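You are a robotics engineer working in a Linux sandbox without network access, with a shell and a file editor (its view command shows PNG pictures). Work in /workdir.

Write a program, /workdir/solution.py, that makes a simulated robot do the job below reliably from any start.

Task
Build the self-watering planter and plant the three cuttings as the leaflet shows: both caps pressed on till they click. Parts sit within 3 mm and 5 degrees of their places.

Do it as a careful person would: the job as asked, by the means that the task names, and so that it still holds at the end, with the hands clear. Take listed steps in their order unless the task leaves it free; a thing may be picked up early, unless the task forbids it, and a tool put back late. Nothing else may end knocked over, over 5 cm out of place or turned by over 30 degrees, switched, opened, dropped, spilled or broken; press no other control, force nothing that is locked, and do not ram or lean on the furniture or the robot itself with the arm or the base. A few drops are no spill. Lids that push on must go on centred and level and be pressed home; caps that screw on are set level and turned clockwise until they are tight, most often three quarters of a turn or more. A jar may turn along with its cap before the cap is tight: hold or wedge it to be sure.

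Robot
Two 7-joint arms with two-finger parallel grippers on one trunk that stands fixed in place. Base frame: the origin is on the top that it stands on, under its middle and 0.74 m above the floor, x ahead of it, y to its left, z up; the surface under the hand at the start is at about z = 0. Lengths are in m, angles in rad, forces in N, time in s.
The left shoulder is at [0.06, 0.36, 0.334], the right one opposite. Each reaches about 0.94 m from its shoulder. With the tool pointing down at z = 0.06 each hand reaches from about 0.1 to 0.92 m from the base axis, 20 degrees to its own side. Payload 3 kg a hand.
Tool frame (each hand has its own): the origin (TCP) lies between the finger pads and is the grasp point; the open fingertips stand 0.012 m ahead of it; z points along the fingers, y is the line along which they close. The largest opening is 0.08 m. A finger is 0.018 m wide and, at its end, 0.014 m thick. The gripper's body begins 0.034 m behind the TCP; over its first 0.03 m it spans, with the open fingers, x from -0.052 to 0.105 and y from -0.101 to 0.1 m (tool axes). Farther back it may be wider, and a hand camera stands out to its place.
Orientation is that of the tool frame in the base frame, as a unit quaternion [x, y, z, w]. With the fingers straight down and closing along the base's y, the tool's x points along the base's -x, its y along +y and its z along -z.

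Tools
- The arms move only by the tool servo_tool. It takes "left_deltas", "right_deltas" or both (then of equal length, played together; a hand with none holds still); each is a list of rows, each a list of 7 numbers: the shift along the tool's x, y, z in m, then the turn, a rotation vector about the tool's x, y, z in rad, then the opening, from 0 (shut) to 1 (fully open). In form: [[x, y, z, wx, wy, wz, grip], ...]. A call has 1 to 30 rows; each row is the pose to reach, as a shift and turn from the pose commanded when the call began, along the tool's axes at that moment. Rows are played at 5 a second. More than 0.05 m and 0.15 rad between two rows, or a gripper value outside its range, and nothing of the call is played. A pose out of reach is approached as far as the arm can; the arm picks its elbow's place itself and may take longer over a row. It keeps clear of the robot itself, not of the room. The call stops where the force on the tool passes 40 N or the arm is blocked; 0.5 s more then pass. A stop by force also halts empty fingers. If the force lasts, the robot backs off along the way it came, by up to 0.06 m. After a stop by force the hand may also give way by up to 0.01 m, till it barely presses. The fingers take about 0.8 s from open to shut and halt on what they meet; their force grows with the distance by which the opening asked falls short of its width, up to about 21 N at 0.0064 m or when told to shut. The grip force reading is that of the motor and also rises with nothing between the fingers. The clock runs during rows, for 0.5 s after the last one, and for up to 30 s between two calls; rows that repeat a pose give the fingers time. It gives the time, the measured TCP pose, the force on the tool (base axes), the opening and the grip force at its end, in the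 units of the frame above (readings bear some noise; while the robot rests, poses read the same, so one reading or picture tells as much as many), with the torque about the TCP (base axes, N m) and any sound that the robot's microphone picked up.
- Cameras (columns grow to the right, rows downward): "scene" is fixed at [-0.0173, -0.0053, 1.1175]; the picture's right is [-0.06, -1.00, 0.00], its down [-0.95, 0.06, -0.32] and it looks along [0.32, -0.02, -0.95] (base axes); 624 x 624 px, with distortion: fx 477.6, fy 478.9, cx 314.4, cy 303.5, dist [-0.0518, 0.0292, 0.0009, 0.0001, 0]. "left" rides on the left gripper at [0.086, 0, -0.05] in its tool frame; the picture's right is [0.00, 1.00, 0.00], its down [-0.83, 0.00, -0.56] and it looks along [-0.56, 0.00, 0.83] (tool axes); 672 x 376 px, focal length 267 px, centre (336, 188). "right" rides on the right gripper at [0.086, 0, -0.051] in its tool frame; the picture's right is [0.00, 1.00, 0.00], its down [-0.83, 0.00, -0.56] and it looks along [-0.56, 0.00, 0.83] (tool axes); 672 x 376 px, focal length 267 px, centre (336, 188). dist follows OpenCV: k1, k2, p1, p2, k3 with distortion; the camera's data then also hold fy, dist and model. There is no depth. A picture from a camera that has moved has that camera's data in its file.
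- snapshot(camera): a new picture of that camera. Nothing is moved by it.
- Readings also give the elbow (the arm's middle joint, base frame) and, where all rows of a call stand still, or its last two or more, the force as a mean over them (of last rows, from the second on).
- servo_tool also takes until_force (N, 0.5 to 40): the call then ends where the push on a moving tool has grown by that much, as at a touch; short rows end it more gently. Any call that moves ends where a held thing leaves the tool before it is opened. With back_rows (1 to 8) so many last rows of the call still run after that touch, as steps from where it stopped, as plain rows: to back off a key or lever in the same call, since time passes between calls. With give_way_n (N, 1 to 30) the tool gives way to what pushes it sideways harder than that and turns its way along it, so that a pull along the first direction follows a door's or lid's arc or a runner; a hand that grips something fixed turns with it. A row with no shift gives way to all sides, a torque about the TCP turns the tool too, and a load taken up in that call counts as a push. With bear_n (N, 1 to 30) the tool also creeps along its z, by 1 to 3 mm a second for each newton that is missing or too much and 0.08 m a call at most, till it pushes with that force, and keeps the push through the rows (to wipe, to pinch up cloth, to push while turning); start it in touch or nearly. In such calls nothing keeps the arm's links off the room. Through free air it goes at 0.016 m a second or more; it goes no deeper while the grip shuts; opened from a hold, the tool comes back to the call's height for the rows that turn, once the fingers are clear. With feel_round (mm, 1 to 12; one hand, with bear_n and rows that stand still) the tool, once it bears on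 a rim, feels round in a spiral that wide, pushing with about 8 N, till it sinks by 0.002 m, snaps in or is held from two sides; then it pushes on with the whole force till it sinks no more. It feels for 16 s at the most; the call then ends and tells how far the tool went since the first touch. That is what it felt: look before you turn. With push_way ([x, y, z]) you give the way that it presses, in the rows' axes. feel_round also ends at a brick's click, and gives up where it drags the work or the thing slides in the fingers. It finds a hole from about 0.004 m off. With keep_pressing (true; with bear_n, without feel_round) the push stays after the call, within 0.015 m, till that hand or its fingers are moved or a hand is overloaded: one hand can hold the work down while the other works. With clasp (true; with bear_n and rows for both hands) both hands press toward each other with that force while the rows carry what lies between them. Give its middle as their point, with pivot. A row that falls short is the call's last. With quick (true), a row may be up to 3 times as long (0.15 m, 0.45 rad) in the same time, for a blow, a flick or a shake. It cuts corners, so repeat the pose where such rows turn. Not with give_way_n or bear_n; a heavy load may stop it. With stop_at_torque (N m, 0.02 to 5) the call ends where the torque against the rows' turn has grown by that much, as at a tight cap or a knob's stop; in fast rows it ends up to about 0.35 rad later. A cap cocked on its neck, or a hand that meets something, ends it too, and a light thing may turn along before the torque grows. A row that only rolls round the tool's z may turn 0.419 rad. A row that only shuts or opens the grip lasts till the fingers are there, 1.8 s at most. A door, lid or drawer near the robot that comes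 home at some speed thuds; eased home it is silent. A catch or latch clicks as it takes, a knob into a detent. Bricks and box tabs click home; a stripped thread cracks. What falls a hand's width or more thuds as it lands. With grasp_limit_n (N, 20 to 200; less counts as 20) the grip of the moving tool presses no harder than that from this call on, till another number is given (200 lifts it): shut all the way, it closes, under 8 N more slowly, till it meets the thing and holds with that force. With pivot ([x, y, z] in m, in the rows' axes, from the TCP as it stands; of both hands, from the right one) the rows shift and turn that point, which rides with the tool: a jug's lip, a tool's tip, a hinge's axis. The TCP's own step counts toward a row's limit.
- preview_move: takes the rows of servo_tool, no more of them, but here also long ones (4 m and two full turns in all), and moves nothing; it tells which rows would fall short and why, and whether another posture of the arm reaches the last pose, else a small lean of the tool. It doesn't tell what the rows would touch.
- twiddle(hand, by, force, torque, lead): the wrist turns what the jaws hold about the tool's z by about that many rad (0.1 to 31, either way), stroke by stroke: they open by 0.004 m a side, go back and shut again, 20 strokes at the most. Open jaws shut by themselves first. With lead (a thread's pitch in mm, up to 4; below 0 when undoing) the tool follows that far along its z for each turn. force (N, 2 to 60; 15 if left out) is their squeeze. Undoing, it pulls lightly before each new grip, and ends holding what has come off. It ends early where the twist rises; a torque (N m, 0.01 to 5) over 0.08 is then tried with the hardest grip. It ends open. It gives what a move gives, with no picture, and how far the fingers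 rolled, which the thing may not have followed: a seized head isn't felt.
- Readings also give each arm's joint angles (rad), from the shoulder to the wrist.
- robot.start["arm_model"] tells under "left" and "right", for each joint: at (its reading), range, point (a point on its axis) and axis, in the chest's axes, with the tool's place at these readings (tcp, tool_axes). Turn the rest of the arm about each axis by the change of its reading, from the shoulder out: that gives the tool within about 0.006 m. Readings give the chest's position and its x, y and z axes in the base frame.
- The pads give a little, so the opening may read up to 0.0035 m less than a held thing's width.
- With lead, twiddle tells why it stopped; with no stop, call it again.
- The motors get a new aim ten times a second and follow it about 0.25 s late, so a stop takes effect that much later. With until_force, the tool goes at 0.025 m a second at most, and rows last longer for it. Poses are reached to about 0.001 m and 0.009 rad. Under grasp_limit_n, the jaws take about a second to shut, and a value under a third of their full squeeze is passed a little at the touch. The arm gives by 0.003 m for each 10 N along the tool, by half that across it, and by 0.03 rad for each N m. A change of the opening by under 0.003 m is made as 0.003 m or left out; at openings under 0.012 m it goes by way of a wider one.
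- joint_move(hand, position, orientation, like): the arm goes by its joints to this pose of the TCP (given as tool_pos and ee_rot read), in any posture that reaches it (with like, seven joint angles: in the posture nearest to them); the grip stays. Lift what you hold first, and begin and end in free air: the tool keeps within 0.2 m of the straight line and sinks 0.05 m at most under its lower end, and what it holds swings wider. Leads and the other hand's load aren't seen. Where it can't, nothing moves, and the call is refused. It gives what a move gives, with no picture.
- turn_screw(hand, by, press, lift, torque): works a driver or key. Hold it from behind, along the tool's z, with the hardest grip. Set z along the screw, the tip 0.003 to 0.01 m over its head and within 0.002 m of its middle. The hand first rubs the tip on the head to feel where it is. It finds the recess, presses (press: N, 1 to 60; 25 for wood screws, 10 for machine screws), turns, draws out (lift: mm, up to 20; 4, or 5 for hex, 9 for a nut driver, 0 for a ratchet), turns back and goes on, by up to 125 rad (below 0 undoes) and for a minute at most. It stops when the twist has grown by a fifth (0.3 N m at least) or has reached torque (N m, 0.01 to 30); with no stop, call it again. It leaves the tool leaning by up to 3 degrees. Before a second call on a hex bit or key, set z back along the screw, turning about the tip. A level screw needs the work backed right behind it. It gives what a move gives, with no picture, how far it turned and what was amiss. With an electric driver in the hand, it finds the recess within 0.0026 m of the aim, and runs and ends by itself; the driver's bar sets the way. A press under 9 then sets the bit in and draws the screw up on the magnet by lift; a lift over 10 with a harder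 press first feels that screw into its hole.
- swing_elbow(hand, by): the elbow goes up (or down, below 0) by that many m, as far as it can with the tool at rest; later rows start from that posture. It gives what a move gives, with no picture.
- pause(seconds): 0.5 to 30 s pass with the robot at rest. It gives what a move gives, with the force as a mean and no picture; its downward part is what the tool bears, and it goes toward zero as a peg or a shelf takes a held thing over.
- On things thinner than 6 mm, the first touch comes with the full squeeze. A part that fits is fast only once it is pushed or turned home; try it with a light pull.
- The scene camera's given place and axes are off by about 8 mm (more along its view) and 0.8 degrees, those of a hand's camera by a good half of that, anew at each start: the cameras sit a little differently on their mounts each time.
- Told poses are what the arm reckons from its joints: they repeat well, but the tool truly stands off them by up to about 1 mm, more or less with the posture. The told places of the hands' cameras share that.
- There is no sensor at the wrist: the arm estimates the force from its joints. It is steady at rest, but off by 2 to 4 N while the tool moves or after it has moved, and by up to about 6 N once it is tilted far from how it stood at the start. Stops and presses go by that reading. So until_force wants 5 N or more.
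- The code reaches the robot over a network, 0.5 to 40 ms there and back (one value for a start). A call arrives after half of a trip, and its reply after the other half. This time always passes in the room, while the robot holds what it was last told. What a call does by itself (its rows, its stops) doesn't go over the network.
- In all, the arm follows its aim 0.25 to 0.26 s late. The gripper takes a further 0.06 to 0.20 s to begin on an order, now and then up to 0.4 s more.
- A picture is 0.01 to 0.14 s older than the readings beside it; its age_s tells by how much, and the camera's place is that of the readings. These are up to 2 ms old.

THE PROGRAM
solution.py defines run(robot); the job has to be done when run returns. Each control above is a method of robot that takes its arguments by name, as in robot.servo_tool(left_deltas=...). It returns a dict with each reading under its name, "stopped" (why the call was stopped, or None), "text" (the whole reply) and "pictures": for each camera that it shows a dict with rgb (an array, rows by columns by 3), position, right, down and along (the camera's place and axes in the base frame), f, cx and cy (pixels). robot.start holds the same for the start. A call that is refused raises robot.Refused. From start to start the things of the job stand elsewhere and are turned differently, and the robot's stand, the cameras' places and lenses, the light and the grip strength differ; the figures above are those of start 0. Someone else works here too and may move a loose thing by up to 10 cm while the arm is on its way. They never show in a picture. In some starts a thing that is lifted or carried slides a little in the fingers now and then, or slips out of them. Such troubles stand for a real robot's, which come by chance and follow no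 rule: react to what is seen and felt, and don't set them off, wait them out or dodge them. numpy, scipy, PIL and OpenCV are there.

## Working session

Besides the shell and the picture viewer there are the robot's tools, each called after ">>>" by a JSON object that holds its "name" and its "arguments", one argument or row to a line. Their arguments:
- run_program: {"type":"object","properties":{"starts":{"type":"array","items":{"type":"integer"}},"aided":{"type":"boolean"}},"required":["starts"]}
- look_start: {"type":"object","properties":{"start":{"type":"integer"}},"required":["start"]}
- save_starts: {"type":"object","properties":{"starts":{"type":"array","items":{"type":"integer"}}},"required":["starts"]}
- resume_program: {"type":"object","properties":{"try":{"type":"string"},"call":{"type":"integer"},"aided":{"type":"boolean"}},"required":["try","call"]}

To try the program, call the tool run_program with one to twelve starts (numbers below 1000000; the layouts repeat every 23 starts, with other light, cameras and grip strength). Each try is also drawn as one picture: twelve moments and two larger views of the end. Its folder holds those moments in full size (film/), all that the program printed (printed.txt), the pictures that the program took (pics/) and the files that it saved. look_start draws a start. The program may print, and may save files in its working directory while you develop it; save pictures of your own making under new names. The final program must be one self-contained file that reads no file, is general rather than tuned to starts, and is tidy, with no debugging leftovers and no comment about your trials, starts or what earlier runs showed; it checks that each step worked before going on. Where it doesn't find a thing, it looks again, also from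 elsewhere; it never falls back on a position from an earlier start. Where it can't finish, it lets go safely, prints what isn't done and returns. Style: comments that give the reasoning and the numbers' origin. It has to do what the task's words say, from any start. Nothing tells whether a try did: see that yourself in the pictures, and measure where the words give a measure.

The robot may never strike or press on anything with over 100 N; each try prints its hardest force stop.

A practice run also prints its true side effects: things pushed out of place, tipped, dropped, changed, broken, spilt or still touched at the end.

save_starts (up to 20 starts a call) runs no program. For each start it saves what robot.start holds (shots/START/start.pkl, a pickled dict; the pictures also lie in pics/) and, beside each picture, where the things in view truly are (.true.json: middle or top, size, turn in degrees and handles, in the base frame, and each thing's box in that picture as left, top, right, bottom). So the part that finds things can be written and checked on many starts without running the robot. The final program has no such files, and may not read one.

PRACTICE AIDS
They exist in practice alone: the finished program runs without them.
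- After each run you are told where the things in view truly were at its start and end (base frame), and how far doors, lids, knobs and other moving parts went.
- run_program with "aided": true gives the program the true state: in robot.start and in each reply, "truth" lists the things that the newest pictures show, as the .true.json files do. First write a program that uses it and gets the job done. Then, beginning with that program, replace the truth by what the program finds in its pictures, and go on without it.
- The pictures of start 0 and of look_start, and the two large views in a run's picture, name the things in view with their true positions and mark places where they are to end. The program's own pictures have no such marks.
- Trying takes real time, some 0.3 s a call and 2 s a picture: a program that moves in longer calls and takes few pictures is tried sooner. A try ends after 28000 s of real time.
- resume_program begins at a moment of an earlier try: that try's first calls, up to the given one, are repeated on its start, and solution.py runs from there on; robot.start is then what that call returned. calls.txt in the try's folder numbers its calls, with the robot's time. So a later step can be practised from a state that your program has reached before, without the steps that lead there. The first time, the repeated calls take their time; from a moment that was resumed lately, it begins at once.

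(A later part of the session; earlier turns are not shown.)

```bash
cd /workdir && cat src/d_plan.py | grep -v '# DEV$' | head -300
```

```text
# ----------------------------------------------------------------------------- planning

# The least gap to other things for each box of the hand. The fingers work close to things by
# nature and are placed most exactly, so what they have to spare counts two or three times.
HAND_GAPS = np.array([1, 1, 2, 2, 4, 4, 4, 4, 4]) * MM
HAND_WEIGHTS = np.array([3, 3, 2, 2, 1, 1, 1, 1, 1])
LINK_GAP = 0.01
SELF_GAP = 0.022        # the controller falls short of poses where the robot is nearer to itself
# What should be left to spare beyond that, for each kind of gap (see Planner.spare).
LIKED_SPARE = np.array([12, 30, 20, 20]) * MM
# How far each joint stays from the ends of its range. Near those of the wrist the controller
# swings the elbow far out, so they are given a wide berth.
LEAST_SLACK = np.array([0.1, 0.1, 0.1, 0.03, 0.2, 0.12, 0.2])
LIKED_SLACK = np.array([0.4, 0.4, 0.4, 0.2, 0.8, 0.4, 0.7])
UNFIT = 100             # added to the cost of a plan that breaks one of these limits
EASY = 3.0              # a plan that costs no more than this is not worth a detour
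HOVER = 0.015           # a part is first measured this far over all that is round its place
LATTICE_CORNER, LATTICE_STEP, LATTICE_SIZE = np.array([-110, -130, -190]) * MM, 0.002, (126, 131, 118)


def fixed_balls(arms):
    """Balls (x, y, z, radius) for the arms' feet and columns, the camera post and its bracket;
    and those from which SELF_GAP is to be kept. As preview_move tells, the controller stays
    0.1 m from a foot's axis in front and 0.11 m at its sides, but pays no heed to the bracket,
    where 4 mm will do."""
    column = [*[[0, 0, z, 60] for z in (150, 185, 220, 260)],
              *[[x, y, 30, 60] for x in (-40, -100) for y in (-40, 40)]]
    feet = [[0, 0, 20, 78], [0, 0, 60, 72], [0, 0, 110, 66]], [[-12, 0, z, 92] for z in (20, 60, 110)]
    bracket = np.array([[0, 0, 10, 50], [0, 0, 60, 40], *[[x, 0, 110, 30] for x in (-80, -40, 0, 20, 45)]])
    post = np.array([[-0.15 * (z - 50), 0, z, 30] for z in range(150, 950, 40)])
    return [np.vstack([*(np.array(foot + column) * MM + [*arm.base, 0] for arm in arms),
                       (bracket - [0, 0, 0, less]) * MM, post * MM]) for foot, less in zip(feet, (0, 18))]


def box_distance(low, high, x, y, z):
    """How far points lie outside a box; below 0 inside."""
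    beyond = [np.abs(v - (a + b) / 2) - (b - a) / 2 for v, a, b in zip((x, y, z), low, high)]
    return (np.sqrt(sum(np.maximum(v, 0) ** 2 for v in beyond))
            + np.minimum(np.maximum(np.maximum(beyond[0], beyond[1]), beyond[2]), 0))


def inside(area, points):
    """How far the points lie within an area (least and greatest x and y)."""
    return np.minimum(points[..., :2] - area[0], area[1] - points[..., :2]).min(-1)


@lru_cache(maxsize=8)
def hand_lattice(opening_mm):
    """What the hand has to spare against a point, for a lattice of points in the tool frame."""
    axes = np.ix_(*(corner + LATTICE_STEP * np.arange(size)
                    for corner, size in zip(LATTICE_CORNER, LATTICE_SIZE)))
    spare = np.full(LATTICE_SIZE, 0.03, np.float32)
    for low, high, least, weight in zip(*hand_boxes(opening_mm * MM), HAND_GAPS, HAND_WEIGHTS):
        distance = box_distance(low, high, *axes)
        np.minimum(spare, weight * (distance - least), out=spare, casting="unsafe")
    return spare


def hand_to_table(poses, opening):
    """What the hand has to spare against the table, at each tool pose. The table's height is
    known best of all, so this counts three times."""
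    lows, highs = hand_boxes(opening)
    heights = (poses[:, None, 2, 3] + poses[:, 2, :3] @ (lows + highs).T / 2
               - np.abs(poses[:, 2, :3]) @ (highs - lows).T / 2)
    return 3 * ((heights - HAND_GAPS) * HAND_WEIGHTS).min(1)


def hand_to_points(poses, opening, points):
    """What the hand has to spare against the points, at each tool pose."""
    lattice, spare = hand_lattice(round(opening / MM)), np.full(len(poses), 0.03)
    to_cells = (pose_of(LATTICE_STEP / 2 - LATTICE_CORNER) @ inverse(poses) / LATTICE_STEP).astype(np.float32)
    hearts = poses[:, :3, 3] - 0.07 * poses[:, :3, 2]       # all of the hand lies within 0.15 m
    points = points[((points > hearts.min(0) - 0.15) & (points < hearts.max(0) + 0.15)).all(1)]
    for first in range(0, len(poses) if len(points) else 0, 16):
        batch = to_cells[first:first + 16]
        cells = (batch[:, :3, :3] @ points.T.astype(np.float32) + batch[:, :3, 3:]).astype(np.int32)
        spare[first:first + 16] = lattice.take(
            np.ravel_multi_index(cells.swapaxes(0, 1), LATTICE_SIZE, mode="clip")).min(1)
    return spare


def hand_to_balls(poses, opening, balls):
    """The gap between the hand and the nearest ball, at each tool pose."""
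    local = (balls[..., :3] - poses[:, None, :3, 3]) @ poses[:, :3, :3]
    k, i = np.nonzero(np.linalg.norm(local + [0, 0, 0.07], axis=2) < 0.3)
    radii = np.broadcast_to(balls[..., 3], local.shape[:2])[k, i]
    gaps = np.full(len(poses), 0.07)
    for low, high in zip(*hand_boxes(opening)):
        np.minimum.at(gaps, k, box_distance(low, high, *local[k, i].T) - radii)
    return gaps


def strain(*shares, unfit=UNFIT):
    """What it costs each plan to have only these shares of the room that it would like to spare."""
    shares = np.column_stack(shares)
    worst = shares.min(1)
    return 2 * ((1 - shares.clip(-3, 1)) ** 2).sum(1) + (worst < 0) * (unfit - 10 * worst)


def cheapest(plans):
    return min(filter(None, plans), key=lambda plan: plan.cost, default=None)


class Place:
    """Where a thing is or is to go: its pose, how far straight up it has to be lifted from there,
    and in how many ways it may be turned about the vertical (0: any)."""

    def __init__(self, pose, lift=PICK_LIFT, turns=1, spot=False):
        self.pose, self.lift, self.turns = pose, lift, turns
        self.spot = spot        # a free spot of the table, where it may not have room every way round

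    def turned(self, shape, shares):
        """Its poses for these shares of a full turn."""
        shares = np.floor(shares * self.turns) / self.turns if self.turns else shares
        middle = placed(self.pose, shape.middle)
        return moved(turns_about(2, 2 * np.pi * shares) @ moved(self.pose, -middle), middle)

    def nearest(self, shape, pose):
        """Of its poses, the one that is turned least from this."""
        poses = self.turned(shape, np.arange(1440) / 1440)
        return poses[np.sum(poses[:, :3, :3] * pose[:3, :3], (1, 2)).argmax()]


class Way:
    """A checked way for a hand: in along its fingers from a gate in free air, then straight down
    to the goal. gate_joints is the arm's posture at the gate."""

    def __init__(self, goal, lift, gate_joints=None, cost=0.0):
        self.goal, self.lift, self.gate_joints, self.cost = goal, lift, gate_joints, cost
        self.above = moved(goal, lift * UP)
        self.gate = self.above @ pose_of([0, 0, -0.05])

    def steps(self):
        """Poses along the way, from the goal outward."""
        rises = np.linspace(0, self.lift, int(self.lift / 0.035) + 2)
        return [*(moved(self.goal, rise * UP) for rise in rises), (self.above + self.gate) / 2, self.gate]


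class Transfer:
    """One hand's plan for taking a thing by a grip and putting it in a place, while the other arm
    waits in the posture aside. hold is the thing's pose in the tool frame."""

    def __init__(self, thing, grip, hold, arm, aside, pick, put, place, cost):
        self.thing, self.grip, self.hold, self.arm, self.aside = thing, grip, hold, arm, aside
        self.pick, self.put, self.place, self.cost = pick, put, place, cost


class Planner:
    """Knows what stands where, and finds grips and ways that touch nothing else."""

    def __init__(self, arms):
        self.arms = arms
        self.things = []
        self.fixed, self.guarded = fixed_balls(arms)
        self.random = np.random.default_rng(0)
        self.tried = []     # (arm, tool pose) that came to nothing since a part was last set down
        # Until the table's edges are seen, the arms stay about where they start.
        self.fence = np.array([[-0.45, -0.62], [0.73, 0.7]])
        self.table = np.array([[0, -0.4], [0.7, 0.4]])

    def other(self, arm):
        return self.arms[1 - self.arms.index(arm)]

    def all(self, shape):
        return [thing for thing in self.things if thing.shape is shape]

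    def rest(self, arm, work=()):
        """The posture in which an arm waits: its hand high over its foot, above all that the
        other does. Its shoulder stands out sideways, so where the work is near its foot, it faces
        the other arm's wrist there; only roughly, so that it need not move for each new part."""
        bearing = 0.0
        for point in sorted(work, key=lambda point: np.linalg.norm((point - arm.base)[:2]))[:1]:
            x, y, _ = point + 0.1 * unit(self.other(arm).base - point) - arm.base
            if np.linalg.norm((point - arm.base)[:2]) < 0.35:
                bearing = np.clip(0.35 * round(np.arctan2(y, x) / 0.35), -1.4, 1.4)
        return arm.posture(pose_of(arm.base) @ turn(z=bearing) @ tool_pose([0.3, 0, 0.72]))[0][0]

    def room(self, without=(), added=()):
        """A search tree of points on the things."""
        things = [thing for thing in self.things if thing not in without and not thing.held]
        points = np.vstack([[[0, 0, 9]], *(placed(thing.pose, thing.shape.skin) for thing in [*things, *added])])
        return cKDTree(points[points[:, 2] > 0.002], balanced_tree=False)

    def spare(self, arm, joints, opening, room, aside):
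        """For each posture, what there is to spare between hand and room, links and room, arm and
        the robot's fixed parts, arm and the robot's moving parts. The other arm is in the posture
        aside."""
        poses, balls = arm.link_balls(joints)
        hand_spare = np.minimum(hand_to_points(poses, opening, room.data), hand_to_table(poses, opening))

        links, radii = balls[:, 4:], Arm.BALLS[4:]      # from the elbow on
        to_things = room.query(links, distance_upper_bound=0.11)[0]
        link_gap = (np.minimum.reduce([to_things, inside(self.fence, links), links[..., 2]]) - radii).min(1)
        palms = poses[:, :3, 3] - 0.07 * poses[:, :3, 2]        # the hand is a ball of 0.1 m here
        link_gap = np.minimum(link_gap, inside(self.fence, palms) - 0.1)

        def gap_to(robot):
            apart = cdist(links.reshape(-1, 3), robot[:, :3]).reshape(len(links), len(radii), -1)
            return np.minimum((apart - robot[:, 3] - radii[:, None]).min((1, 2)),
                              hand_to_balls(poses, opening, robot))

        other_pose, other_balls = self.other(arm).link_balls(aside)
        other_hand = placed(other_pose[0], [[0, y, -0.06] for y in (-0.06, 0, 0.06)]
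                            + [[0.07, 0, -0.06], [0, 0, -0.02]])
        other = np.vstack([np.c_[other_balls[0], Arm.BALLS], np.c_[other_hand, np.full(5, 0.07)]])
        upper_arm = np.dstack([balls[:, :4], np.tile(Arm.BALLS[:4], (len(balls), 1))])
        folded = np.linalg.norm(balls[:, 8:, None] - balls[:, None, :2], axis=3)    # wrist to shoulder
        moving_gap = np.minimum.reduce([gap_to(other), hand_to_balls(poses, opening, upper_arm),
                                        (folded - Arm.BALLS[:2] - Arm.BALLS[8:, None]).min((1, 2))])
        return np.c_[hand_spare, link_gap - LINK_GAP, gap_to(self.guarded) - SELF_GAP, moving_gap - SELF_GAP]

    def load_gaps(self, points, room):
        """The gap between what is carried (a row of points for each pose) and all else."""
        to_robot = (cdist(points.reshape(-1, 3), self.fixed[:, :3]) - self.fixed[:, 3]).min(1)
        to_things = room.query(points, distance_upper_bound=0.04)[0]
        return np.minimum.reduce([to_robot.reshape(to_things.shape), to_things,
                                  inside(self.fence, points), points[..., 2]]).min(1)

    def load_costs(self, shape, poses, room, on_table=False):
        """What it costs to have a thing of this shape at each of the poses, clear of all else. On
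        the table, it is judged just over it and has to be within its edges."""
        skin = shape.sparse_skin[:200 if shape.large else 40]
        points = skin @ poses[:, :3, :3].swapaxes(1, 2) + poses[:, None, :3, 3]
        gaps = self.load_gaps(points + on_table * HOVER * UP, room)
        if on_table:
            gaps = np.minimum(2 * gaps - 0.006, inside(self.table, points).min(1) / 2)
        return strain((gaps - 0.006) / 0.015)

    # -- grips

    def path_costs(self, arm, path, swings, opening, room, aside):
        """The costs of a batch of short paths (a list of batches of tool poses), and the postures
        at their ends."""
        joints, reached = arm.posture(path[0], swings)
        shares = np.full((len(joints), 11), np.inf)
        for poses in path:
            joints, there = arm.solve(poses, joints, rounds=4)
            reached &= there
            shares = np.minimum(shares, np.c_[self.spare(arm, joints, opening, room, aside) / LIKED_SPARE,
                                              (arm.slack(joints) - LEAST_SLACK) / (LIKED_SLACK - LEAST_SLACK)])
        # The controller keeps the robot off itself, so a way that may be a little too tight for it
        # does no harm. That, and what has failed before, is tried only if all else is much worse.
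        doubts = -shares[:, 2:4].clip(-0.6, 0)
        shares[:, 2:4] += doubts
        repeats = sum((np.linalg.norm(path[0][:, :3, 3] - pose[:3, 3], axis=1) < 0.08)
                      & (np.sum(path[0][:, :3, :3] * pose[:3, :3], (1, 2)) > 1 + 2 * np.cos(0.6))
                      for user, pose in self.tried if user is arm)
        return (strain(shares) + 2 * UNFIT * ~reached + 0.4 * np.abs(swings) + 20 * doubts.sum(1) + 2 * repeats
                + 2 * (np.abs(joints[:, 0]) - 1.8).clip(0)                  # an arm turned backward
                + (0.9 - joints[:, 3]).clip(0)                              # an arm stretched out
                + 0.02 * np.abs(joints[:, 6] - arm.joints[6])), joints      # a long turn of the wrist

    def best_way(self, arm, goals, lift, opening, thing, aside, costs=0.0):
        """The cheapest Way to one of these tool poses at the thing, or None."""
        ways, room = [], self.room([thing])
        for swing in (0, -0.5, 0.5, -1, 1):
            more, joints = self.path_costs(arm, Way(goals, lift).steps(), swing, opening, room, aside)
            more += costs
            best = more.argmin()
            ways += [Way(goals[best], lift, joints[best], more[best])] * bool(more[best] < UNFIT)
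        return cheapest(ways)

    def poke(self, thing):
        """The arm, its Way and the other arm's posture for pressing on the middle of the thing's
        top with shut fingers. Best they stand upright; where they lean, their lower edge presses."""
        top = placed(thing.pose, thing.shape.height * UP)
        yaws, pitches = np.mgrid[0:360:15, -45:46:15].reshape(2, -1) * DEG
        goals = np.array([tool_pose(top, yaw, pitch) @ pose_of([0.009 * np.sign(pitch), 0, -FINGERTIP])
                          for yaw, pitch in zip(yaws, pitches)])
        asides = [self.rest(self.other(arm), [top]) for arm in self.arms]
        ways = [self.best_way(arm, goals, 0.01, 0.0, thing, aside, 3 * np.abs(pitches))
                for arm, aside in zip(self.arms, asides)]
        if not any(ways):
            raise Trouble(f"no hand gets onto the {thing.shape.name}")
        best = ways.index(cheapest(ways))
        return self.arms[best], ways[best], asides[best]

    def way_down(self, arm, place):
        """The Way by which the arm brings its load to the place as it holds it now, or None."""
        poses = place.turned(arm.load.shape, np.arange(72) / 72)
        costs = self.load_costs(arm.load.shape, poses, self.room(), True) if place.spot else 0.0
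        return self.best_way(arm, poses @ inverse(arm.hold), place.lift, arm.grip.openings[1], arm.load,
                             self.other(arm).joints, costs)

    def allows(self, pose, opening):
        """Whether a hand with this pose is clear of things and table, if only just."""
        return min(hand_to_points(pose[None], opening, self.room().data)[0],
                   hand_to_table(pose[None], opening)[0] / 2) > -0.006

    def transfer(self, thing, place=None, start=None, without=(), added=(), enough=1.5):
        """The cheapest Transfer of the thing from start (where it is, if left out) to the place,
        or None. With no place it is only picked up. The search ends at a cost that is enough."""
        shape, ends = thing.shape, [start or Place(thing.pose, thing.lift), *([place] if place else [])]
        around = self.room([thing, *without], added)
        best = None
        for grip in shape.grips:
            search = GripSearch(self, thing, grip, ends, around)
            for arm in sorted(self.arms, key=lambda arm: search.reach(arm)):
```

```bash
cd /workdir && cat src/d_plan.py | grep -v '# DEV$' | tail -n +301
```

```text
                if best and best.cost < enough + grip.cost:
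                    return best
                best = cheapest([best, search.best(arm, enough)])
        return best

    def free_spots(self, thing, away_from=()):
        """Roomy spots on the table, within easy reach, to set the thing down on; the best first."""
        xs, ys = (np.arange(low + 0.08, high - 0.08, 0.02) for low, high in self.table.T)
        spots = np.array([[x, y, 0] for x in xs for y in ys])
        room = np.minimum(cKDTree(self.room([thing]).data[1:, :2]).query(spots[:, :2])[0], inside(self.table, spots))
        reach = np.array([np.linalg.norm(spots - arm.base, axis=1) for arm in self.arms])
        usable = (room > thing.shape.width / 2 + 0.015) & (reach.min(0) > 0.2) & (spots[:, 0] > 0.15)
        for point in away_from:
            usable &= np.linalg.norm(spots[:, :2] - point[:2], axis=1) > 0.16
        merit = ((room - thing.shape.radius).clip(max=0.1) - 0.1 * (reach.max(0) - 0.65).clip(0)
                 - 0.5 * (0.34 - reach.min(0)).clip(0))
        found = []
        while usable.any() and len(found) < 4:
            found.append(spots[usable][merit[usable].argmax()])
            usable &= np.linalg.norm(spots - found[-1], axis=1) > 0.12
        return found

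    def stopover(self, thing, place, upright, stops=0):
        """The Transfer that sets the thing down on a free spot, upright or on its side, so that it
        goes on to the place easily; or the first of several that do. Its cost is that of the
        whole way. None if there is none."""
        for spot in self.free_spots(thing)[:3]:
            onward = self.transfer(thing, place, Place(thing.set_down(spot, upright), turns=0, spot=True))
            if onward:
                stop = Place(onward.pick.goal @ onward.hold, HOVER, thing.shape.turns if upright else 1)
                first = self.first_move(thing, stop, stops)
                if first:
                    first.cost += onward.cost + 1
                    return first
        return None

    def first_move(self, thing, place, stops=2):
        """The first Transfer of the cheapest way to the place with no more than so many stops."""
        best = self.transfer(thing, place)
        if not stops or (best and best.cost < EASY):
            return best
        alone = self.transfer(thing)
        if not alone or (best and best.cost < alone.cost + 2):
            return best
        if not thing.standing:
            best = cheapest([best, self.stopover(thing, place, False)])
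        if stops > 1 and thing.shape.stands and (thing.standing or not best):
            best = cheapest([best, self.stopover(thing, place, True, int(not thing.standing))])
        return best

    def clearing_move(self, thing):
        """If a loose neighbour makes the thing hard to get at: the Transfer that takes that one
        out of the way. Otherwise None."""
        alone = self.transfer(thing, enough=1)
        limit = alone.cost - 1 if alone else UNFIT
        if limit < 1:
            return None
        near = sorted((other for other in self.things if other is not thing and other.shape.stands
                       and not other.fitted and np.linalg.norm(other.middle - thing.middle) < 0.22),
                      key=lambda other: np.linalg.norm((other.middle - thing.middle)[:2]))
        for gone in [[other] for other in near] + [near] * (len(near) > 1):
            freed = self.transfer(thing, without=gone, enough=1)
            for other in gone if freed and freed.cost < limit else ():
                for spot in self.free_spots(other, [thing.middle]):
                    stop = Place(other.set_down(spot, other.standing), HOVER, 0, spot=True)
                    move = self.transfer(other, stop)
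                    if move and move.cost < limit + 1:
                        return move
        return None

    def early_move(self, thing, place, planter, gone):
        """If the thing will be hard to get at once the parts gone stand in the planter: the Transfer
        that takes it to a free spot now. Otherwise None."""
        later = self.transfer(thing, without=gone, added=planter, enough=EASY - 1)
        if later and later.cost < EASY:
            return None
        now = self.transfer(thing, enough=1)
        if not now or (later and now.cost > later.cost - 0.5):
            return None
        return self.stopover(thing, place, thing.standing)

    def next_move(self, things, place):
        """The next Transfer toward getting one of the things into the place, or None."""
        best = None
        for thing in sorted(things, key=lambda thing: np.linalg.norm(thing.middle - place.pose[:3, 3])):
            best = cheapest([best, self.transfer(thing, place)])
            if best and best.cost < EASY / 2:
                break
        if best and best.cost < EASY:
            return best
        for thing in [best.thing] if best else things:
            move = self.clearing_move(thing) or cheapest([best, self.first_move(thing, place)])
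            if move:
                return move
        return None


class RouteSearch:
    """Looks for a way through free air for an arm, from where it is to the goal posture."""

    def __init__(self, planner, arm, goal):
        self.planner, self.arm, self.goal, self.random = planner, arm, goal, planner.random
        self.room, self.aside = planner.room(), planner.other(arm).joints
        self.carried = np.array([[0, side * (arm.width / 2 + 0.007), 0.008] for side in (-1, 1)])    # the fingertips
        if arm.load:
            self.carried = np.vstack([self.carried, placed(arm.hold, arm.load.shape.sparse_skin)])
        self.end_spares, self.ends = self.spares(np.array([arm.joints, goal]))

    def spares(self, joints):
        """What each kind of gap has to spare in each posture, and where the TCP is. The robot knows
        itself far better than the room: there a quarter of the spare will do."""
        poses = self.arm.forward(joints)[0]
        points = self.carried @ poses[:, :3, :3].swapaxes(1, 2) + poses[:, None, :3, 3]
        return np.c_[self.planner.spare(self.arm, joints, self.arm.width, self.room, self.aside) * [1, 1, 4, 4],
                     self.planner.load_gaps(points, self.room) - 0.004], poses[:, :3, 3]

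    def is_free(self, a, b):
        """Whether the straight line of the joints between two postures is free. Near the way's ends
        it may have as little to spare as they have; further on, it needs 20 mm."""
        found, points = self.spares(np.linspace(a, b, int(np.abs(b - a).max() / 0.04) + 2))
        wanted = self.end_spares - 0.002 + (cdist(points, self.ends) - 0.04).clip(0)[..., None] * 0.15
        return (found >= wanted.min(1).clip(max=0.02)).all()

    def branch(self, joints, daring):
        """A posture in free sight of this one, or None. Its tool is drawn toward the height and the
        reach where the arm is at ease, and changed at random."""
        pose = self.arm.forward(joints)[0][0]
        outward = (pose[:3, 3] - self.arm.base) * [1, 1, 0]
        easing = unit(outward) * np.clip(np.linalg.norm(outward), 0.36, 0.6) - outward
        stray = self.random.normal(size=7) * daring
        rise = self.random.uniform(0.02, 0.2) * np.sign(0.5 - pose[2, 3])
        shift = rise * UP + self.random.uniform() * easing + 0.06 * stray[:3]
        found, reached = self.arm.solve(moved(pose @ turn(*0.2 * stray[3:6]), shift),
                                        joints + np.eye(7)[2] * 0.2 * stray[6], rounds=15)
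        usable = reached[0] and (self.arm.slack(found) > LEAST_SLACK / 2).all()
        return found[0] if usable and self.is_free(joints, found[0]) else None

    def first_path(self):
        """A tree of free lines grows from each end till the two see each other."""
        trees = [[[self.arm.joints]], [[self.goal]]]
        for attempt in range(600):
            grown, facing = trees[attempt % 2], trees[1 - attempt % 2]
            path = grown[self.random.integers(len(grown))]
            if attempt:
                path = [*path, self.branch(path[-1], min(attempt / 30, 1))]
                if path[-1] is None:
                    continue
                grown.append(path)
            for rest in [facing[0], *facing[1:][-3:]]:
                if self.is_free(path[-1], rest[-1]):
                    return (path + rest[::-1])[::1 - 2 * (attempt % 2)]
        return None

    def burden(self, path):
        """The tool's way along the path, counted the more the higher it is."""
        points = self.arm.forward(np.vstack([np.linspace(a, b, 8) for a, b in zip(path, path[1:])]))[0][:, :3, 3]
        return np.linalg.norm(np.diff(points, axis=0), axis=1) @ (0.1 + points[1:, 2])

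    def best(self):
        """The postures to go through, or None. A load is carried by as short and low a way as may
        be, for what falls from high up bounces far: the path's corners are cut at random."""
        path = self.first_path()
        for _ in range(60 if path and self.arm.load else 0):
            if len(path) < 3:
                break
            k = self.random.integers(1, len(path) - 1)
            before, corner, after = path[k - 1:k + 2]
            shortcut = before + self.random.uniform() * (after - before) + 0.1 * self.random.normal(size=7)
            for cut in ([before, after], [before, corner + self.random.uniform() * (shortcut - corner), after]):
                if (self.burden(cut) < self.burden([before, corner, after]) - 0.001
                        and (len(cut) < 3 or (self.arm.slack(cut[1]) > LEAST_SLACK / 2).all())
                        and all(map(self.is_free, cut, cut[1:]))):
                    path[k - 1:k + 2] = cut
                    break
        return path and path[1:]


class GripSearch:
    """Looks for the best way to take a thing by one of its grips from one place to another.

    Among the things the window for a hand may be only a few degrees wide. So candidates are drawn
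    at random, and the best are improved by small changes. A candidate is a row of numbers from 0
    to 1: four for the hold (see Grip.holds), and for each of the two places how the thing is
    turned there and how far the elbow swings out.
    """

    CHANGES = np.array([0.03, 0.015, 0.2, 0.2, 0.03, 0.1, 0.03, 0.1])   # how much each number changes
    BOUNDED = [2, 3, 5, 7]      # the others are angles, which wrap round

    def __init__(self, planner, thing, grip, ends, around):
        self.planner, self.thing, self.grip, self.ends, self.around = planner, thing, grip, ends, around
        self.middles = [placed(end.pose, thing.shape.middle) for end in ends]
        # The hand alone rules out most candidates, whichever arm it is on. Those that the table
        # only just forbids are mended. Some chance in the choice keeps the candidates varied.
        random = planner.random
        draws = random.uniform(size=(20000, 8))
        draws[:, 5::2] = 0.5 + (draws[:, 5::2] - 0.5) * (random.uniform(size=(len(draws), 1)) < 0.4)
        draws = draws[np.argsort(self.hand_costs(draws) + random.exponential(3, len(draws)))[:1000]]
        costs = self.table_costs(draws)
        for _ in range(3):
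            draws, costs = self.improved(draws, costs, self.table_costs, 4, 0.7)
        costs = self.hand_costs(draws, thorough=True)
        self.draws = draws[np.argsort(costs + random.exponential(1, len(draws)))[:240]]

    def improved(self, draws, costs, cost_of, tries, size):
        """Each candidate, or the best of so many random changes of it if that is better."""
        random, shape = self.planner.random, (len(draws), tries, len(self.CHANGES))
        changes = size * self.CHANGES * random.normal(size=shape) * (random.uniform(size=shape) < 0.6)
        changed = draws[:, None] + changes
        changed[..., self.BOUNDED] = changed[..., self.BOUNDED].clip(0, 1)
        found = cost_of(changed.reshape(-1, shape[2])).reshape(-1, tries)
        best = changed[np.arange(len(draws)), found.argmin(1)]
        return np.where((found.min(1) < costs)[:, None], best, draws), np.minimum(costs, found.min(1))

    def bred(self, cost_of, enough):
        """The best candidate after some generations, and its cost."""
        draws, costs = self.draws, cost_of(self.draws)
        for generation in range(12):
            keep = np.argsort(costs)[:max(12 - generation, 4)]
            draws, costs = draws[keep], costs[keep]
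            hopeless = costs[0] > UNFIT and costs[0] % UNFIT > 100 / (1 + generation)
            if (generation > 1 and costs[0] < enough) or (generation > 3 and hopeless):
                break
            draws, costs = self.improved(draws, costs, cost_of, 12, 0.85 ** generation)
        return draws[[costs.argmin()]], costs.min()

    def table_costs(self, draws):
        spares = [hand_to_table(poses, opening) for poses, opening in zip(self.goals(draws)[1], self.grip.openings)]
        return strain(np.min(spares, 0) / LIKED_SPARE[0])

    def hand_costs(self, draws, thorough=False):
        holds, goals, costs = self.goals(draws)
        for poses, opening in zip(goals, self.grip.openings):
            spares = [hand_to_table(poses, opening)]
            if thorough:
                spares += [hand_to_points(poses, opening, self.around.data), self.own_spare(holds),
                           hand_to_balls(poses, opening, self.planner.guarded) - SELF_GAP]
            costs += strain(np.min(spares, 0) / LIKED_SPARE[0], unfit=0)
        return costs

    def reach(self, arm):
        """How far the places are from where this arm works best."""
        return sum(abs(np.linalg.norm(middle - arm.base) - 0.47) for middle in self.middles)

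    def own_spare(self, holds):
        """What the hand has to spare against the thing itself, whose pose it knows best."""
        return 2 * hand_to_points(inverse(holds), self.grip.openings[0], self.thing.shape.skin)

    def goals(self, draws):
        """The holds, the tool's poses at the places, and what the holds cost."""
        holds, costs = self.grip.holds(*draws[:, :4].T)
        goals = [end.turned(self.thing.shape, draws[:, 4 + 2 * k]) @ inverse(holds)
                 for k, end in enumerate(self.ends)]
        # Upright fingers grip most surely, and a camera that hangs low judges distances badly.
        return holds, goals, costs + sum(0.35 * np.arccos(np.clip(-poses[:, 2, 2], -1, 1)) ** 2
                                         - 0.8 * poses[:, 2, 0].clip(max=0) for poses in goals)

    def judge(self, arm, aside, draws):
        holds, goals, costs = self.goals(draws)
        costs += strain(self.own_spare(holds) / LIKED_SPARE[0])
        ways = [Way(poses, end.lift) for poses, end in zip(goals, self.ends)]
        for k, (way, opening) in enumerate(zip(ways, self.grip.openings)):
            swings = 2.4 * (draws[:, 5 + 2 * k] - 0.5)
            more, way.gate_joints = self.planner.path_costs(arm, way.steps(), swings, opening, self.around, aside)
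            # The empty hand passes the thing itself on its way in or out.
            passing = [inverse(way.goal @ holds) @ moved(way.goal, rise * UP) for rise in (0.012, 0.024, 0.04)]
            spare = hand_to_points(np.vstack(passing), opening, self.thing.shape.skin).reshape(3, -1).min(0)
            costs = costs + more + strain(spare / 0.002)
            costs += self.planner.load_costs(self.thing.shape, way.gate @ holds, self.around)
            if self.ends[k].spot:
                costs += self.planner.load_costs(self.thing.shape, way.goal @ holds, self.around, True)
        return holds, ways, costs

    def best(self, arm, enough):
        """The cheapest Transfer by this arm, or None."""
        if max(np.linalg.norm(middle - arm.base) for middle in self.middles) > 0.95:
            return None
        aside = self.planner.rest(self.planner.other(arm), self.middles)
        draws, cost = self.bred(lambda rows: self.judge(arm, aside, rows)[2], enough)
        if cost >= UNFIT:
            return None
        holds, ways, _ = self.judge(arm, aside, draws)
        ways = [Way(way.goal[0], way.lift, way.gate_joints[0]) for way in ways]
        return Transfer(self.thing, self.grip, holds[0], arm, aside, ways[0], ways[-1], self.ends[-1], cost)
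```

```bash
cd /workdir && cat src/e_view.py | grep -v '# DEV$'
```

```text
# ----------------------------------------------------------------------------- pictures

# A colour's tones are the logarithms of its brightness, of red over green and of blue over green.
# Light and shade change only the first. DARK is added to each level to calm the grain in shadows.
TONES, DARK = np.array([[1 / 3, 1, 0], [1 / 3, -1, -1], [1 / 3, 0, 1]], np.float32), 12
TABLE_RGB = np.array([62, 78, 73])      # each camera's gains are set so that the table reads this
# The things' tones as measured in such pictures, and then how far each of the three spreads.
COLOURS = {
    "table": (4.4, -0.2, -0.06, 0.35, 0.03, 0.025), "room": (4.8, -0.03, 0.02, 0.6, 0.04, 0.06),
    "grey": (4.3, -0.03, -0.01, 0.3, 0.025, 0.025), "white": (5.35, -0.02, -0.01, 0.15, 0.025, 0.025),
    "print": (5.0, -0.01, -0.03, 0.4, 0.035, 0.035), "wood": (4.7, 0.15, -0.29, 0.3, 0.025, 0.035),
    "cane": (4.4, 0.18, -0.48, 0.25, 0.04, 0.055), "cream": (4.65, 0.035, -0.155, 0.35, 0.035, 0.025),
    "clear": (4.9, -0.1, -0.01, 0.18, 0.025, 0.02), "blue": (4.3, -0.41, 0.39, 0.55, 0.13, 0.09),
    "clay": (3.9, 0.59, -0.23, 0.5, 0.12, 0.07), "red": (4.1, 0.95, -0.2, 0.35, 0.13, 0.1),
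    "green": (3.8, -0.66, -0.43, 0.35, 0.1, 0.08), "leaf": (3.9, -0.35, -0.48, 0.3, 0.09, 0.12),
    "brown": (3.7, 0.09, -0.12, 0.25, 0.06, 0.06)}


def edge_strength(slopes, brighter):
    """How clear edges are, from rows of the colours' slopes across them (see circle_mark)."""
    return np.where(brighter[:, None] == 0, np.linalg.norm(slopes, axis=2),
                    (-brighter[:, None] * slopes.sum(2) / np.sqrt(3)).clip(0))


class View:
    """A picture of a hand's camera, with where it was taken and what of the robot is in it."""

    def __init__(self, arm, picture, balls, held=None):
        self.arm, self.balls = arm, balls
        self.rgb = picture["rgb"]
        self.told = camera_pose(picture)
        self.focal = picture["f"]
        self.centre = np.array([picture["cx"], picture["cy"]]) - 0.5    # pixels count from 0
        self.tool = self.told @ inverse(arm.mount)      # has one more digit than the tool's reading
        self.width = arm.width
        self.held = held and Thing(held.shape, self.tool @ arm.hold)

    @property
    def pose(self):
        return self.told @ self.arm.camera_error

    def local(self, points):
        pose = self.pose
        return (points - pose[:3, 3]) @ pose[:3, :3]

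    def pixels(self, points):
        local = self.local(points)
        return self.focal * local[..., :2] / np.maximum(local[..., 2:], 0.001) + self.centre

    def points(self, pixels, depths):
        """The points that lie behind these pixels, this far along the camera's axis."""
        flat = np.c_[(pixels - self.centre) / self.focal, np.ones(len(pixels))]
        return placed(self.pose, flat * np.reshape(depths, (-1, 1)))

    def sample(self, image, pixels):
        pixels = pixels.astype(np.float32)
        return cv2.remap(image, pixels[..., 0], pixels[..., 1], cv2.INTER_LINEAR,
                         borderMode=cv2.BORDER_REPLICATE)

    def to_robot(self, points):
        """At which share of the way to each point the line of sight meets the fingers or links."""
        eye = self.pose[:3, 3]
        lows, highs = (corners[:4, None] for corners in hand_boxes(self.width))
        start = placed(inverse(self.tool), eye)
        rays = placed(inverse(self.tool), points) - start + 1e-9
        meets = np.stack([(lows - 0.001 - start) / rays, (highs + 0.001 - start) / rays])
        enter, leave = meets.min(0).max(2), meets.max(0).min(2)
        shares = np.where(enter < leave, enter / 1.1, np.inf).min(0)        # with their shadows
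        middles = self.balls[:, :3] - eye
        nearest = unit(points - eye) @ middles.T
        inside = nearest ** 2 - (np.sum(middles * middles, 1) - self.balls[:, 3] ** 2)
        k, ball = np.nonzero((inside > 0) & (nearest > 0))
        reach = nearest[k, ball] - np.sqrt(inside[k, ball])
        np.minimum.at(shares, k, reach / np.linalg.norm(points[k] - eye, axis=1))
        return shares

    def to_things(self, points, things):
        """At which share of the way to each point the line of sight first meets one of the things,
        and that thing's colour there."""
        shares, colours = np.full(len(points), np.inf), np.full(len(points), None)
        eye = self.pose[:3, 3]
        ways = unit(points - eye)
        for thing in things:
            back = inverse(thing.pose)
            for piece in thing.shape.pieces:
                toward = placed(thing.pose, piece.middle) - eye
                near = np.flatnonzero(toward @ toward - (ways @ toward) ** 2 < piece.extent ** 2)
                if len(near):
                    enter, leave = piece.span(placed(back, eye), placed(back, points[near]))
                    met = (enter < leave) & (enter < shares[near]) & (leave > 0)
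                    shares[near[met]] = enter[met]
                    colours[near[met]] = piece.colour or thing.shape.colour
        return shares, colours

    def behind_things(self, points, things, reach=0.995):
        return self.to_things(points, things)[0] < reach

    @cached_property
    def tones(self):
        return np.log(cv2.GaussianBlur(self.rgb * self.arm.gains, (0, 0), 0.7) + DARK) @ TONES

    def likeness(self, colour):
        """How well each pixel fits the colour, from 0 to 1; 0.5 at three spreads off."""
        means, spreads = np.array(COLOURS[colour]).reshape(2, 3)
        off = cv2.transform(self.tones, np.c_[np.diag(1 / spreads), -means / spreads])
        return 1 / (1 + np.square(cv2.transform(off * off, np.full((1, 3), 1 / 9))))

    def backdrop(self, things, table):
        """What the picture would show if there were only these things on the table: the depth at
        each pixel, how well the pixel fits a colour that would be there or just beside it, and
        whether two colours meet there."""
        height, width = self.rgb.shape[:2]
        rows, columns = np.mgrid[1.5:height:4, 1.5:width:4]
        eye = self.pose[:3, 3]
        ends = self.points(np.c_[columns.ravel(), rows.ravel()], 1.0)
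        floor = eye[2] / np.maximum(eye[2] - ends[:, 2], 0.01)
        spots = (eye + floor[:, None] * (ends - eye))[:, :2]
        depths, colours = self.to_things(ends, things + [self.held] * bool(self.held))
        colours[depths == np.inf] = "room"
        colours[(depths == np.inf) & ((spots > table[0]) & (spots < table[1])).all(1)] = "table"
        robot = self.to_robot(ends)
        colours[robot < np.minimum(depths, floor)] = "room"

        def enlarged(values, widen=1):
            image = cv2.dilate(values.reshape(rows.shape).astype(np.float32), np.ones((widen, widen)))
            return cv2.resize(image, (width, height), interpolation=cv2.INTER_NEAREST)

        areas = {colour: enlarged(colours == colour, 3) for colour in set(colours)}
        fits = np.max([self.likeness(colour) * area for colour, area in areas.items()], 0)
        return enlarged(np.minimum.reduce([depths, floor, robot])), fits, sum(areas.values()) > 1

    @cached_property
    def bare(self):
        """1 where the picture shows nothing but the table for 2 px around."""
        return cv2.erode((self.likeness("table") > 0.5).astype(np.uint8), np.ones((5, 5)))

    def misses(self, thing):
        """Whether the picture shows the bare table where much of the thing should be."""
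        probes = placed(thing.pose, thing.shape.probes)
        pixels = self.pixels(probes[self.frames(probes)])
        return len(pixels) > len(probes) / 2 and self.sample(self.bare, pixels[None]).mean() > 0.4

    def frames(self, points):
        pixels = self.pixels(points)
        return ((self.local(points)[:, 2] > 0.03) & (pixels > 3).all(1)
                & (pixels < np.array(self.rgb.shape[1::-1]) - 4).all(1))

    def sees(self, points, things=()):
        seen = self.frames(points)
        seen[seen] = self.to_robot(points[seen]) > 1
        seen[seen] = ~self.behind_things(points[seen], things)
        return seen

    def edges_of(self, thing, others):
        """Where the picture should show edges of the thing: points on it, the edges' outward
        directions in the picture, and which side is the brighter (see circle_mark)."""
        shape, found = thing.shape, []
        if self.local(thing.middle)[2] < 0.03:
            return np.zeros((0, 3)), np.zeros((0, 2)), np.zeros(0)
        for piece in shape.outlined:
            corners = placed(thing.pose, piece.corners)
            pixels = self.pixels(corners)
            loop = cv2.convexHull(pixels.astype(np.float32), returnPoints=False)[:, 0]
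            loop = np.r_[loop, loop[0]]
            sides = np.diff(pixels[loop], axis=0)
            marks = np.r_[0, np.cumsum(np.linalg.norm(sides, axis=1))]
            places = np.interp(np.arange(0.5, marks[-1], max(2.0, marks[-1] / 160)),
                               marks, np.arange(len(loop)))
            k, share = places.astype(int), (places % 1)[:, None]
            points = corners[loop[k]] * (1 - share) + corners[loop[k + 1]] * share
            normals = unit(sides[k, ::-1] * [1, -1])
            # An outline that lies over another piece of the same thing shows no sure edge.
            beside = self.points(self.pixels(points) + 1.5 * normals, self.local(points)[:, 2])
            free = ~self.behind_things(beside, [thing], reach=np.inf)
            found.append((points[free], normals[free], np.zeros(free.sum())))
        if shape.marks:
            points = placed(thing.pose, shape.marks[0])
            outward = shape.marks[1] @ thing.pose[:3, :3].T
            along = self.pixels(points + 1e-4 * np.cross(thing.pose[:3, 2], outward)) - self.pixels(points)
            # Seen at under 12 degrees, the edges on a face run into each other.
            free = ((unit(self.pose[:3, 3] - points) @ thing.pose[:3, 2] > 0.2)
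                    & ~self.behind_things(points + 0.001 * thing.pose[:3, 2], [thing]))
            found.append((points[free], unit(along[free, ::-1] * [-1, 1]), shape.marks[2][free]))
        if not found:
            return np.zeros((0, 3)), np.zeros((0, 2)), np.zeros(0)
        points, normals, brighter = (np.concatenate(column) for column in zip(*found))
        seen = self.sees(points, others)
        return points[seen], normals[seen], brighter[seen]

    def finger_edges(self):
        """The same for two edges on each finger, where its dark pad meets the metal."""
        points, normals = [], []
        for side in (-1, 1):
            for ends in (((9, 9.5, -4), (9, 9.36, 8)), ((6, 6.94, -7), (-6, 6.94, -7))):
                line = placed(self.tool, (np.linspace(*ends, 12) * MM + [0, self.width / 2, 0]) * [1, side, 1])
                across = unit(np.diff(self.pixels(line), axis=0).mean(0))[::-1] * [1, -1]
                points += list(line)
                normals += [side * np.sign(across[0]) * across] * len(line)
        return np.array(points), np.array(normals), np.full(len(points), -1)

    @cached_property
    def smooth(self):
        return cv2.GaussianBlur(self.rgb, (0, 0), 0.9)

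    def best_shift(self, pixels, normals, brighter, reach):
        """The shift within reach (px) that lays most of these edges on edges of the picture."""
        shifts = np.mgrid[-reach:reach + 1, -reach:reach + 1].reshape(2, -1).T
        some = slice(None, None, len(pixels) // 150 + 1)
        slopes = sum(0.5 * side * self.sample(self.smooth, (pixels + side * normals)[some, None] + shifts)
                     for side in (-1, 1))
        shown = np.tanh(edge_strength(slopes, brighter[some]) / 12).mean(0)
        return shifts[np.argmax(shown * (1 - 0.15 * np.sum(shifts ** 2, 1) / reach ** 2))]

    def nearest_edges(self, pixels, normals, brighter, reach):
        """How far out along the normals the clearest edge within reach (px) lies, and whether
        there is one."""
        steps = np.arange(-reach - 2, reach + 2.01, 0.5)
        line = pixels[:, None] + steps[:, None] * normals[:, None]
        aside = (normals[:, ::-1] * [1, -1])[:, None]
        image = self.rgb.astype(np.float32)
        colours = np.mean([self.sample(image, line + k * aside) for k in (-0.7, 0, 0.7)], 0)
        slopes = 2 * gaussian_filter1d(colours, 1.4, axis=1, order=1)       # per pixel
        strength = edge_strength(slopes, brighter)
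        peaks = ((strength >= np.roll(strength, 1, 1)) & (strength >= np.roll(strength, -1, 1))
                 & (np.abs(steps) <= reach))
        best = np.argmax(strength * peaks * np.exp(-0.5 * (steps / reach) ** 2), 1)
        best, row = best.clip(1, len(steps) - 2), np.arange(len(pixels))
        before, top, after = (strength[row, best + k] for k in (-1, 0, 1))
        offsets = steps[best] + 0.25 * (before - after) / np.minimum(before - 2 * top + after, -1e-6)
        return offsets, peaks[row, best] & (top > 3)        # grain stays under 3 levels a pixel


def colour_shown(thing, views, others):
    """How well the views show the thing's colour where they see it, from 0 to 1; 1 if they do not."""
    probes, fits = placed(thing.pose, thing.shape.probes), []
    for view in views:
        pixels = view.pixels(probes[view.sees(probes, others + [view.held] * bool(view.held))])
        fits += list(view.sample(view.likeness(thing.shape.colour), pixels[None])[0]) if len(pixels) else []
    return np.mean(fits) if len(fits) > 10 else 1.0


def align(thing, views, others, spread, reach=0.006, frame=None, calibrate=None):
    """Moves the thing till its edges lie on those in the views. Returns the share of them that
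    is found there and their number.

    spread says how far it may have shifted along, and turned about, the axes of frame (the
    base's, at the thing's middle, if left out); 0 holds it. reach is how far off it may be at
    first. With calibrate, an arm, that arm's camera error is solved for as well; once that is
    small, the edges of its fingers tie the camera to the TCP.
    """
    frame = pose_of(thing.middle) if frame is None else frame
    # The unknowns: the thing's shift and turn, the camera's, and how far blur widens outlines.
    spread = np.r_[spread, np.repeat([0.006, 0.01], 3) * (calibrate is not None), 0.3]
    total, support = np.zeros(13), np.zeros(0, bool)
    for first, share in zip([True] + [False] * 5, (1, 0.7, 0.5, 0.3, 0, 0)):
        sights = [(view, True, *view.edges_of(thing, others + [view.held] * bool(view.held and not thing.held)))
                  for view in views]
        sights += [(view, False, *view.finger_edges()) for view in views if view.arm is calibrate and reach < 0.01]
        slopes, errors, scales, found, owns = [], [], [], [], []
        for view, own, points, normals, brighter in sights:
            if not len(points):
                continue
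            local = view.local(points)
            pixel_reach = round(np.clip(share * reach * view.focal / np.median(local[:, 2]), 2, 14))
            pixels, shift = view.pixels(points), np.zeros(2)
            if first:
                shift = view.best_shift(pixels, normals, brighter, pixel_reach)
                pixel_reach = max(pixel_reach // 2, 2)
            offsets, good = view.nearest_edges(pixels + shift, normals, brighter, pixel_reach)
            # How a point's picture moves along its normal as the point moves.
            pull = view.focal / local[:, 2:] * np.c_[
                normals, -np.sum(normals * local[:, :2], 1) / local[:, 2]]
            framed = own * pull @ view.pose[:3, :3].T @ frame[:3, :3]
            slopes.append(np.c_[
                framed, np.cross(placed(inverse(frame), points), framed),
                -np.c_[pull, np.cross(local, pull)] * (view.arm is calibrate), brighter == 0])
            errors.append(offsets + normals @ shift - total[12] * (brighter == 0))
            scales.append(np.full(len(points), pixel_reach / 5 + np.linalg.norm(shift) / 3))
            found.append(good)
            owns.append(np.full(len(points), own))
        if not any(map(any, owns)):
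            return 0.0, 0
        slopes, errors, scales, found, owns = map(np.concatenate, (slopes, errors, scales, found, owns))
        slopes, step = slopes * spread, np.zeros(13)
        for _ in range(6):
            # Cauchy weights. Neighbouring points err alike, so each counts as if 1.5 px off.
            weights = found / (1 + ((errors - slopes @ step) / scales) ** 2) / 1.5 ** 2
            step = np.linalg.solve(slopes.T * weights @ slopes + np.eye(13),
                                   slopes.T * weights @ errors - total / np.maximum(spread, 1e-9))
        support = (found & (np.abs(errors - slopes @ step) < 1))[owns]
        step *= spread
        total += step
        thing.pose = frame @ moved(turn(*step[3:6]), step[:3]) @ inverse(frame) @ thing.pose
        if calibrate is not None:
            calibrate.camera_error = calibrate.camera_error @ moved(turn(*step[9:12]), step[6:9])
    return support.mean(), len(support)
```

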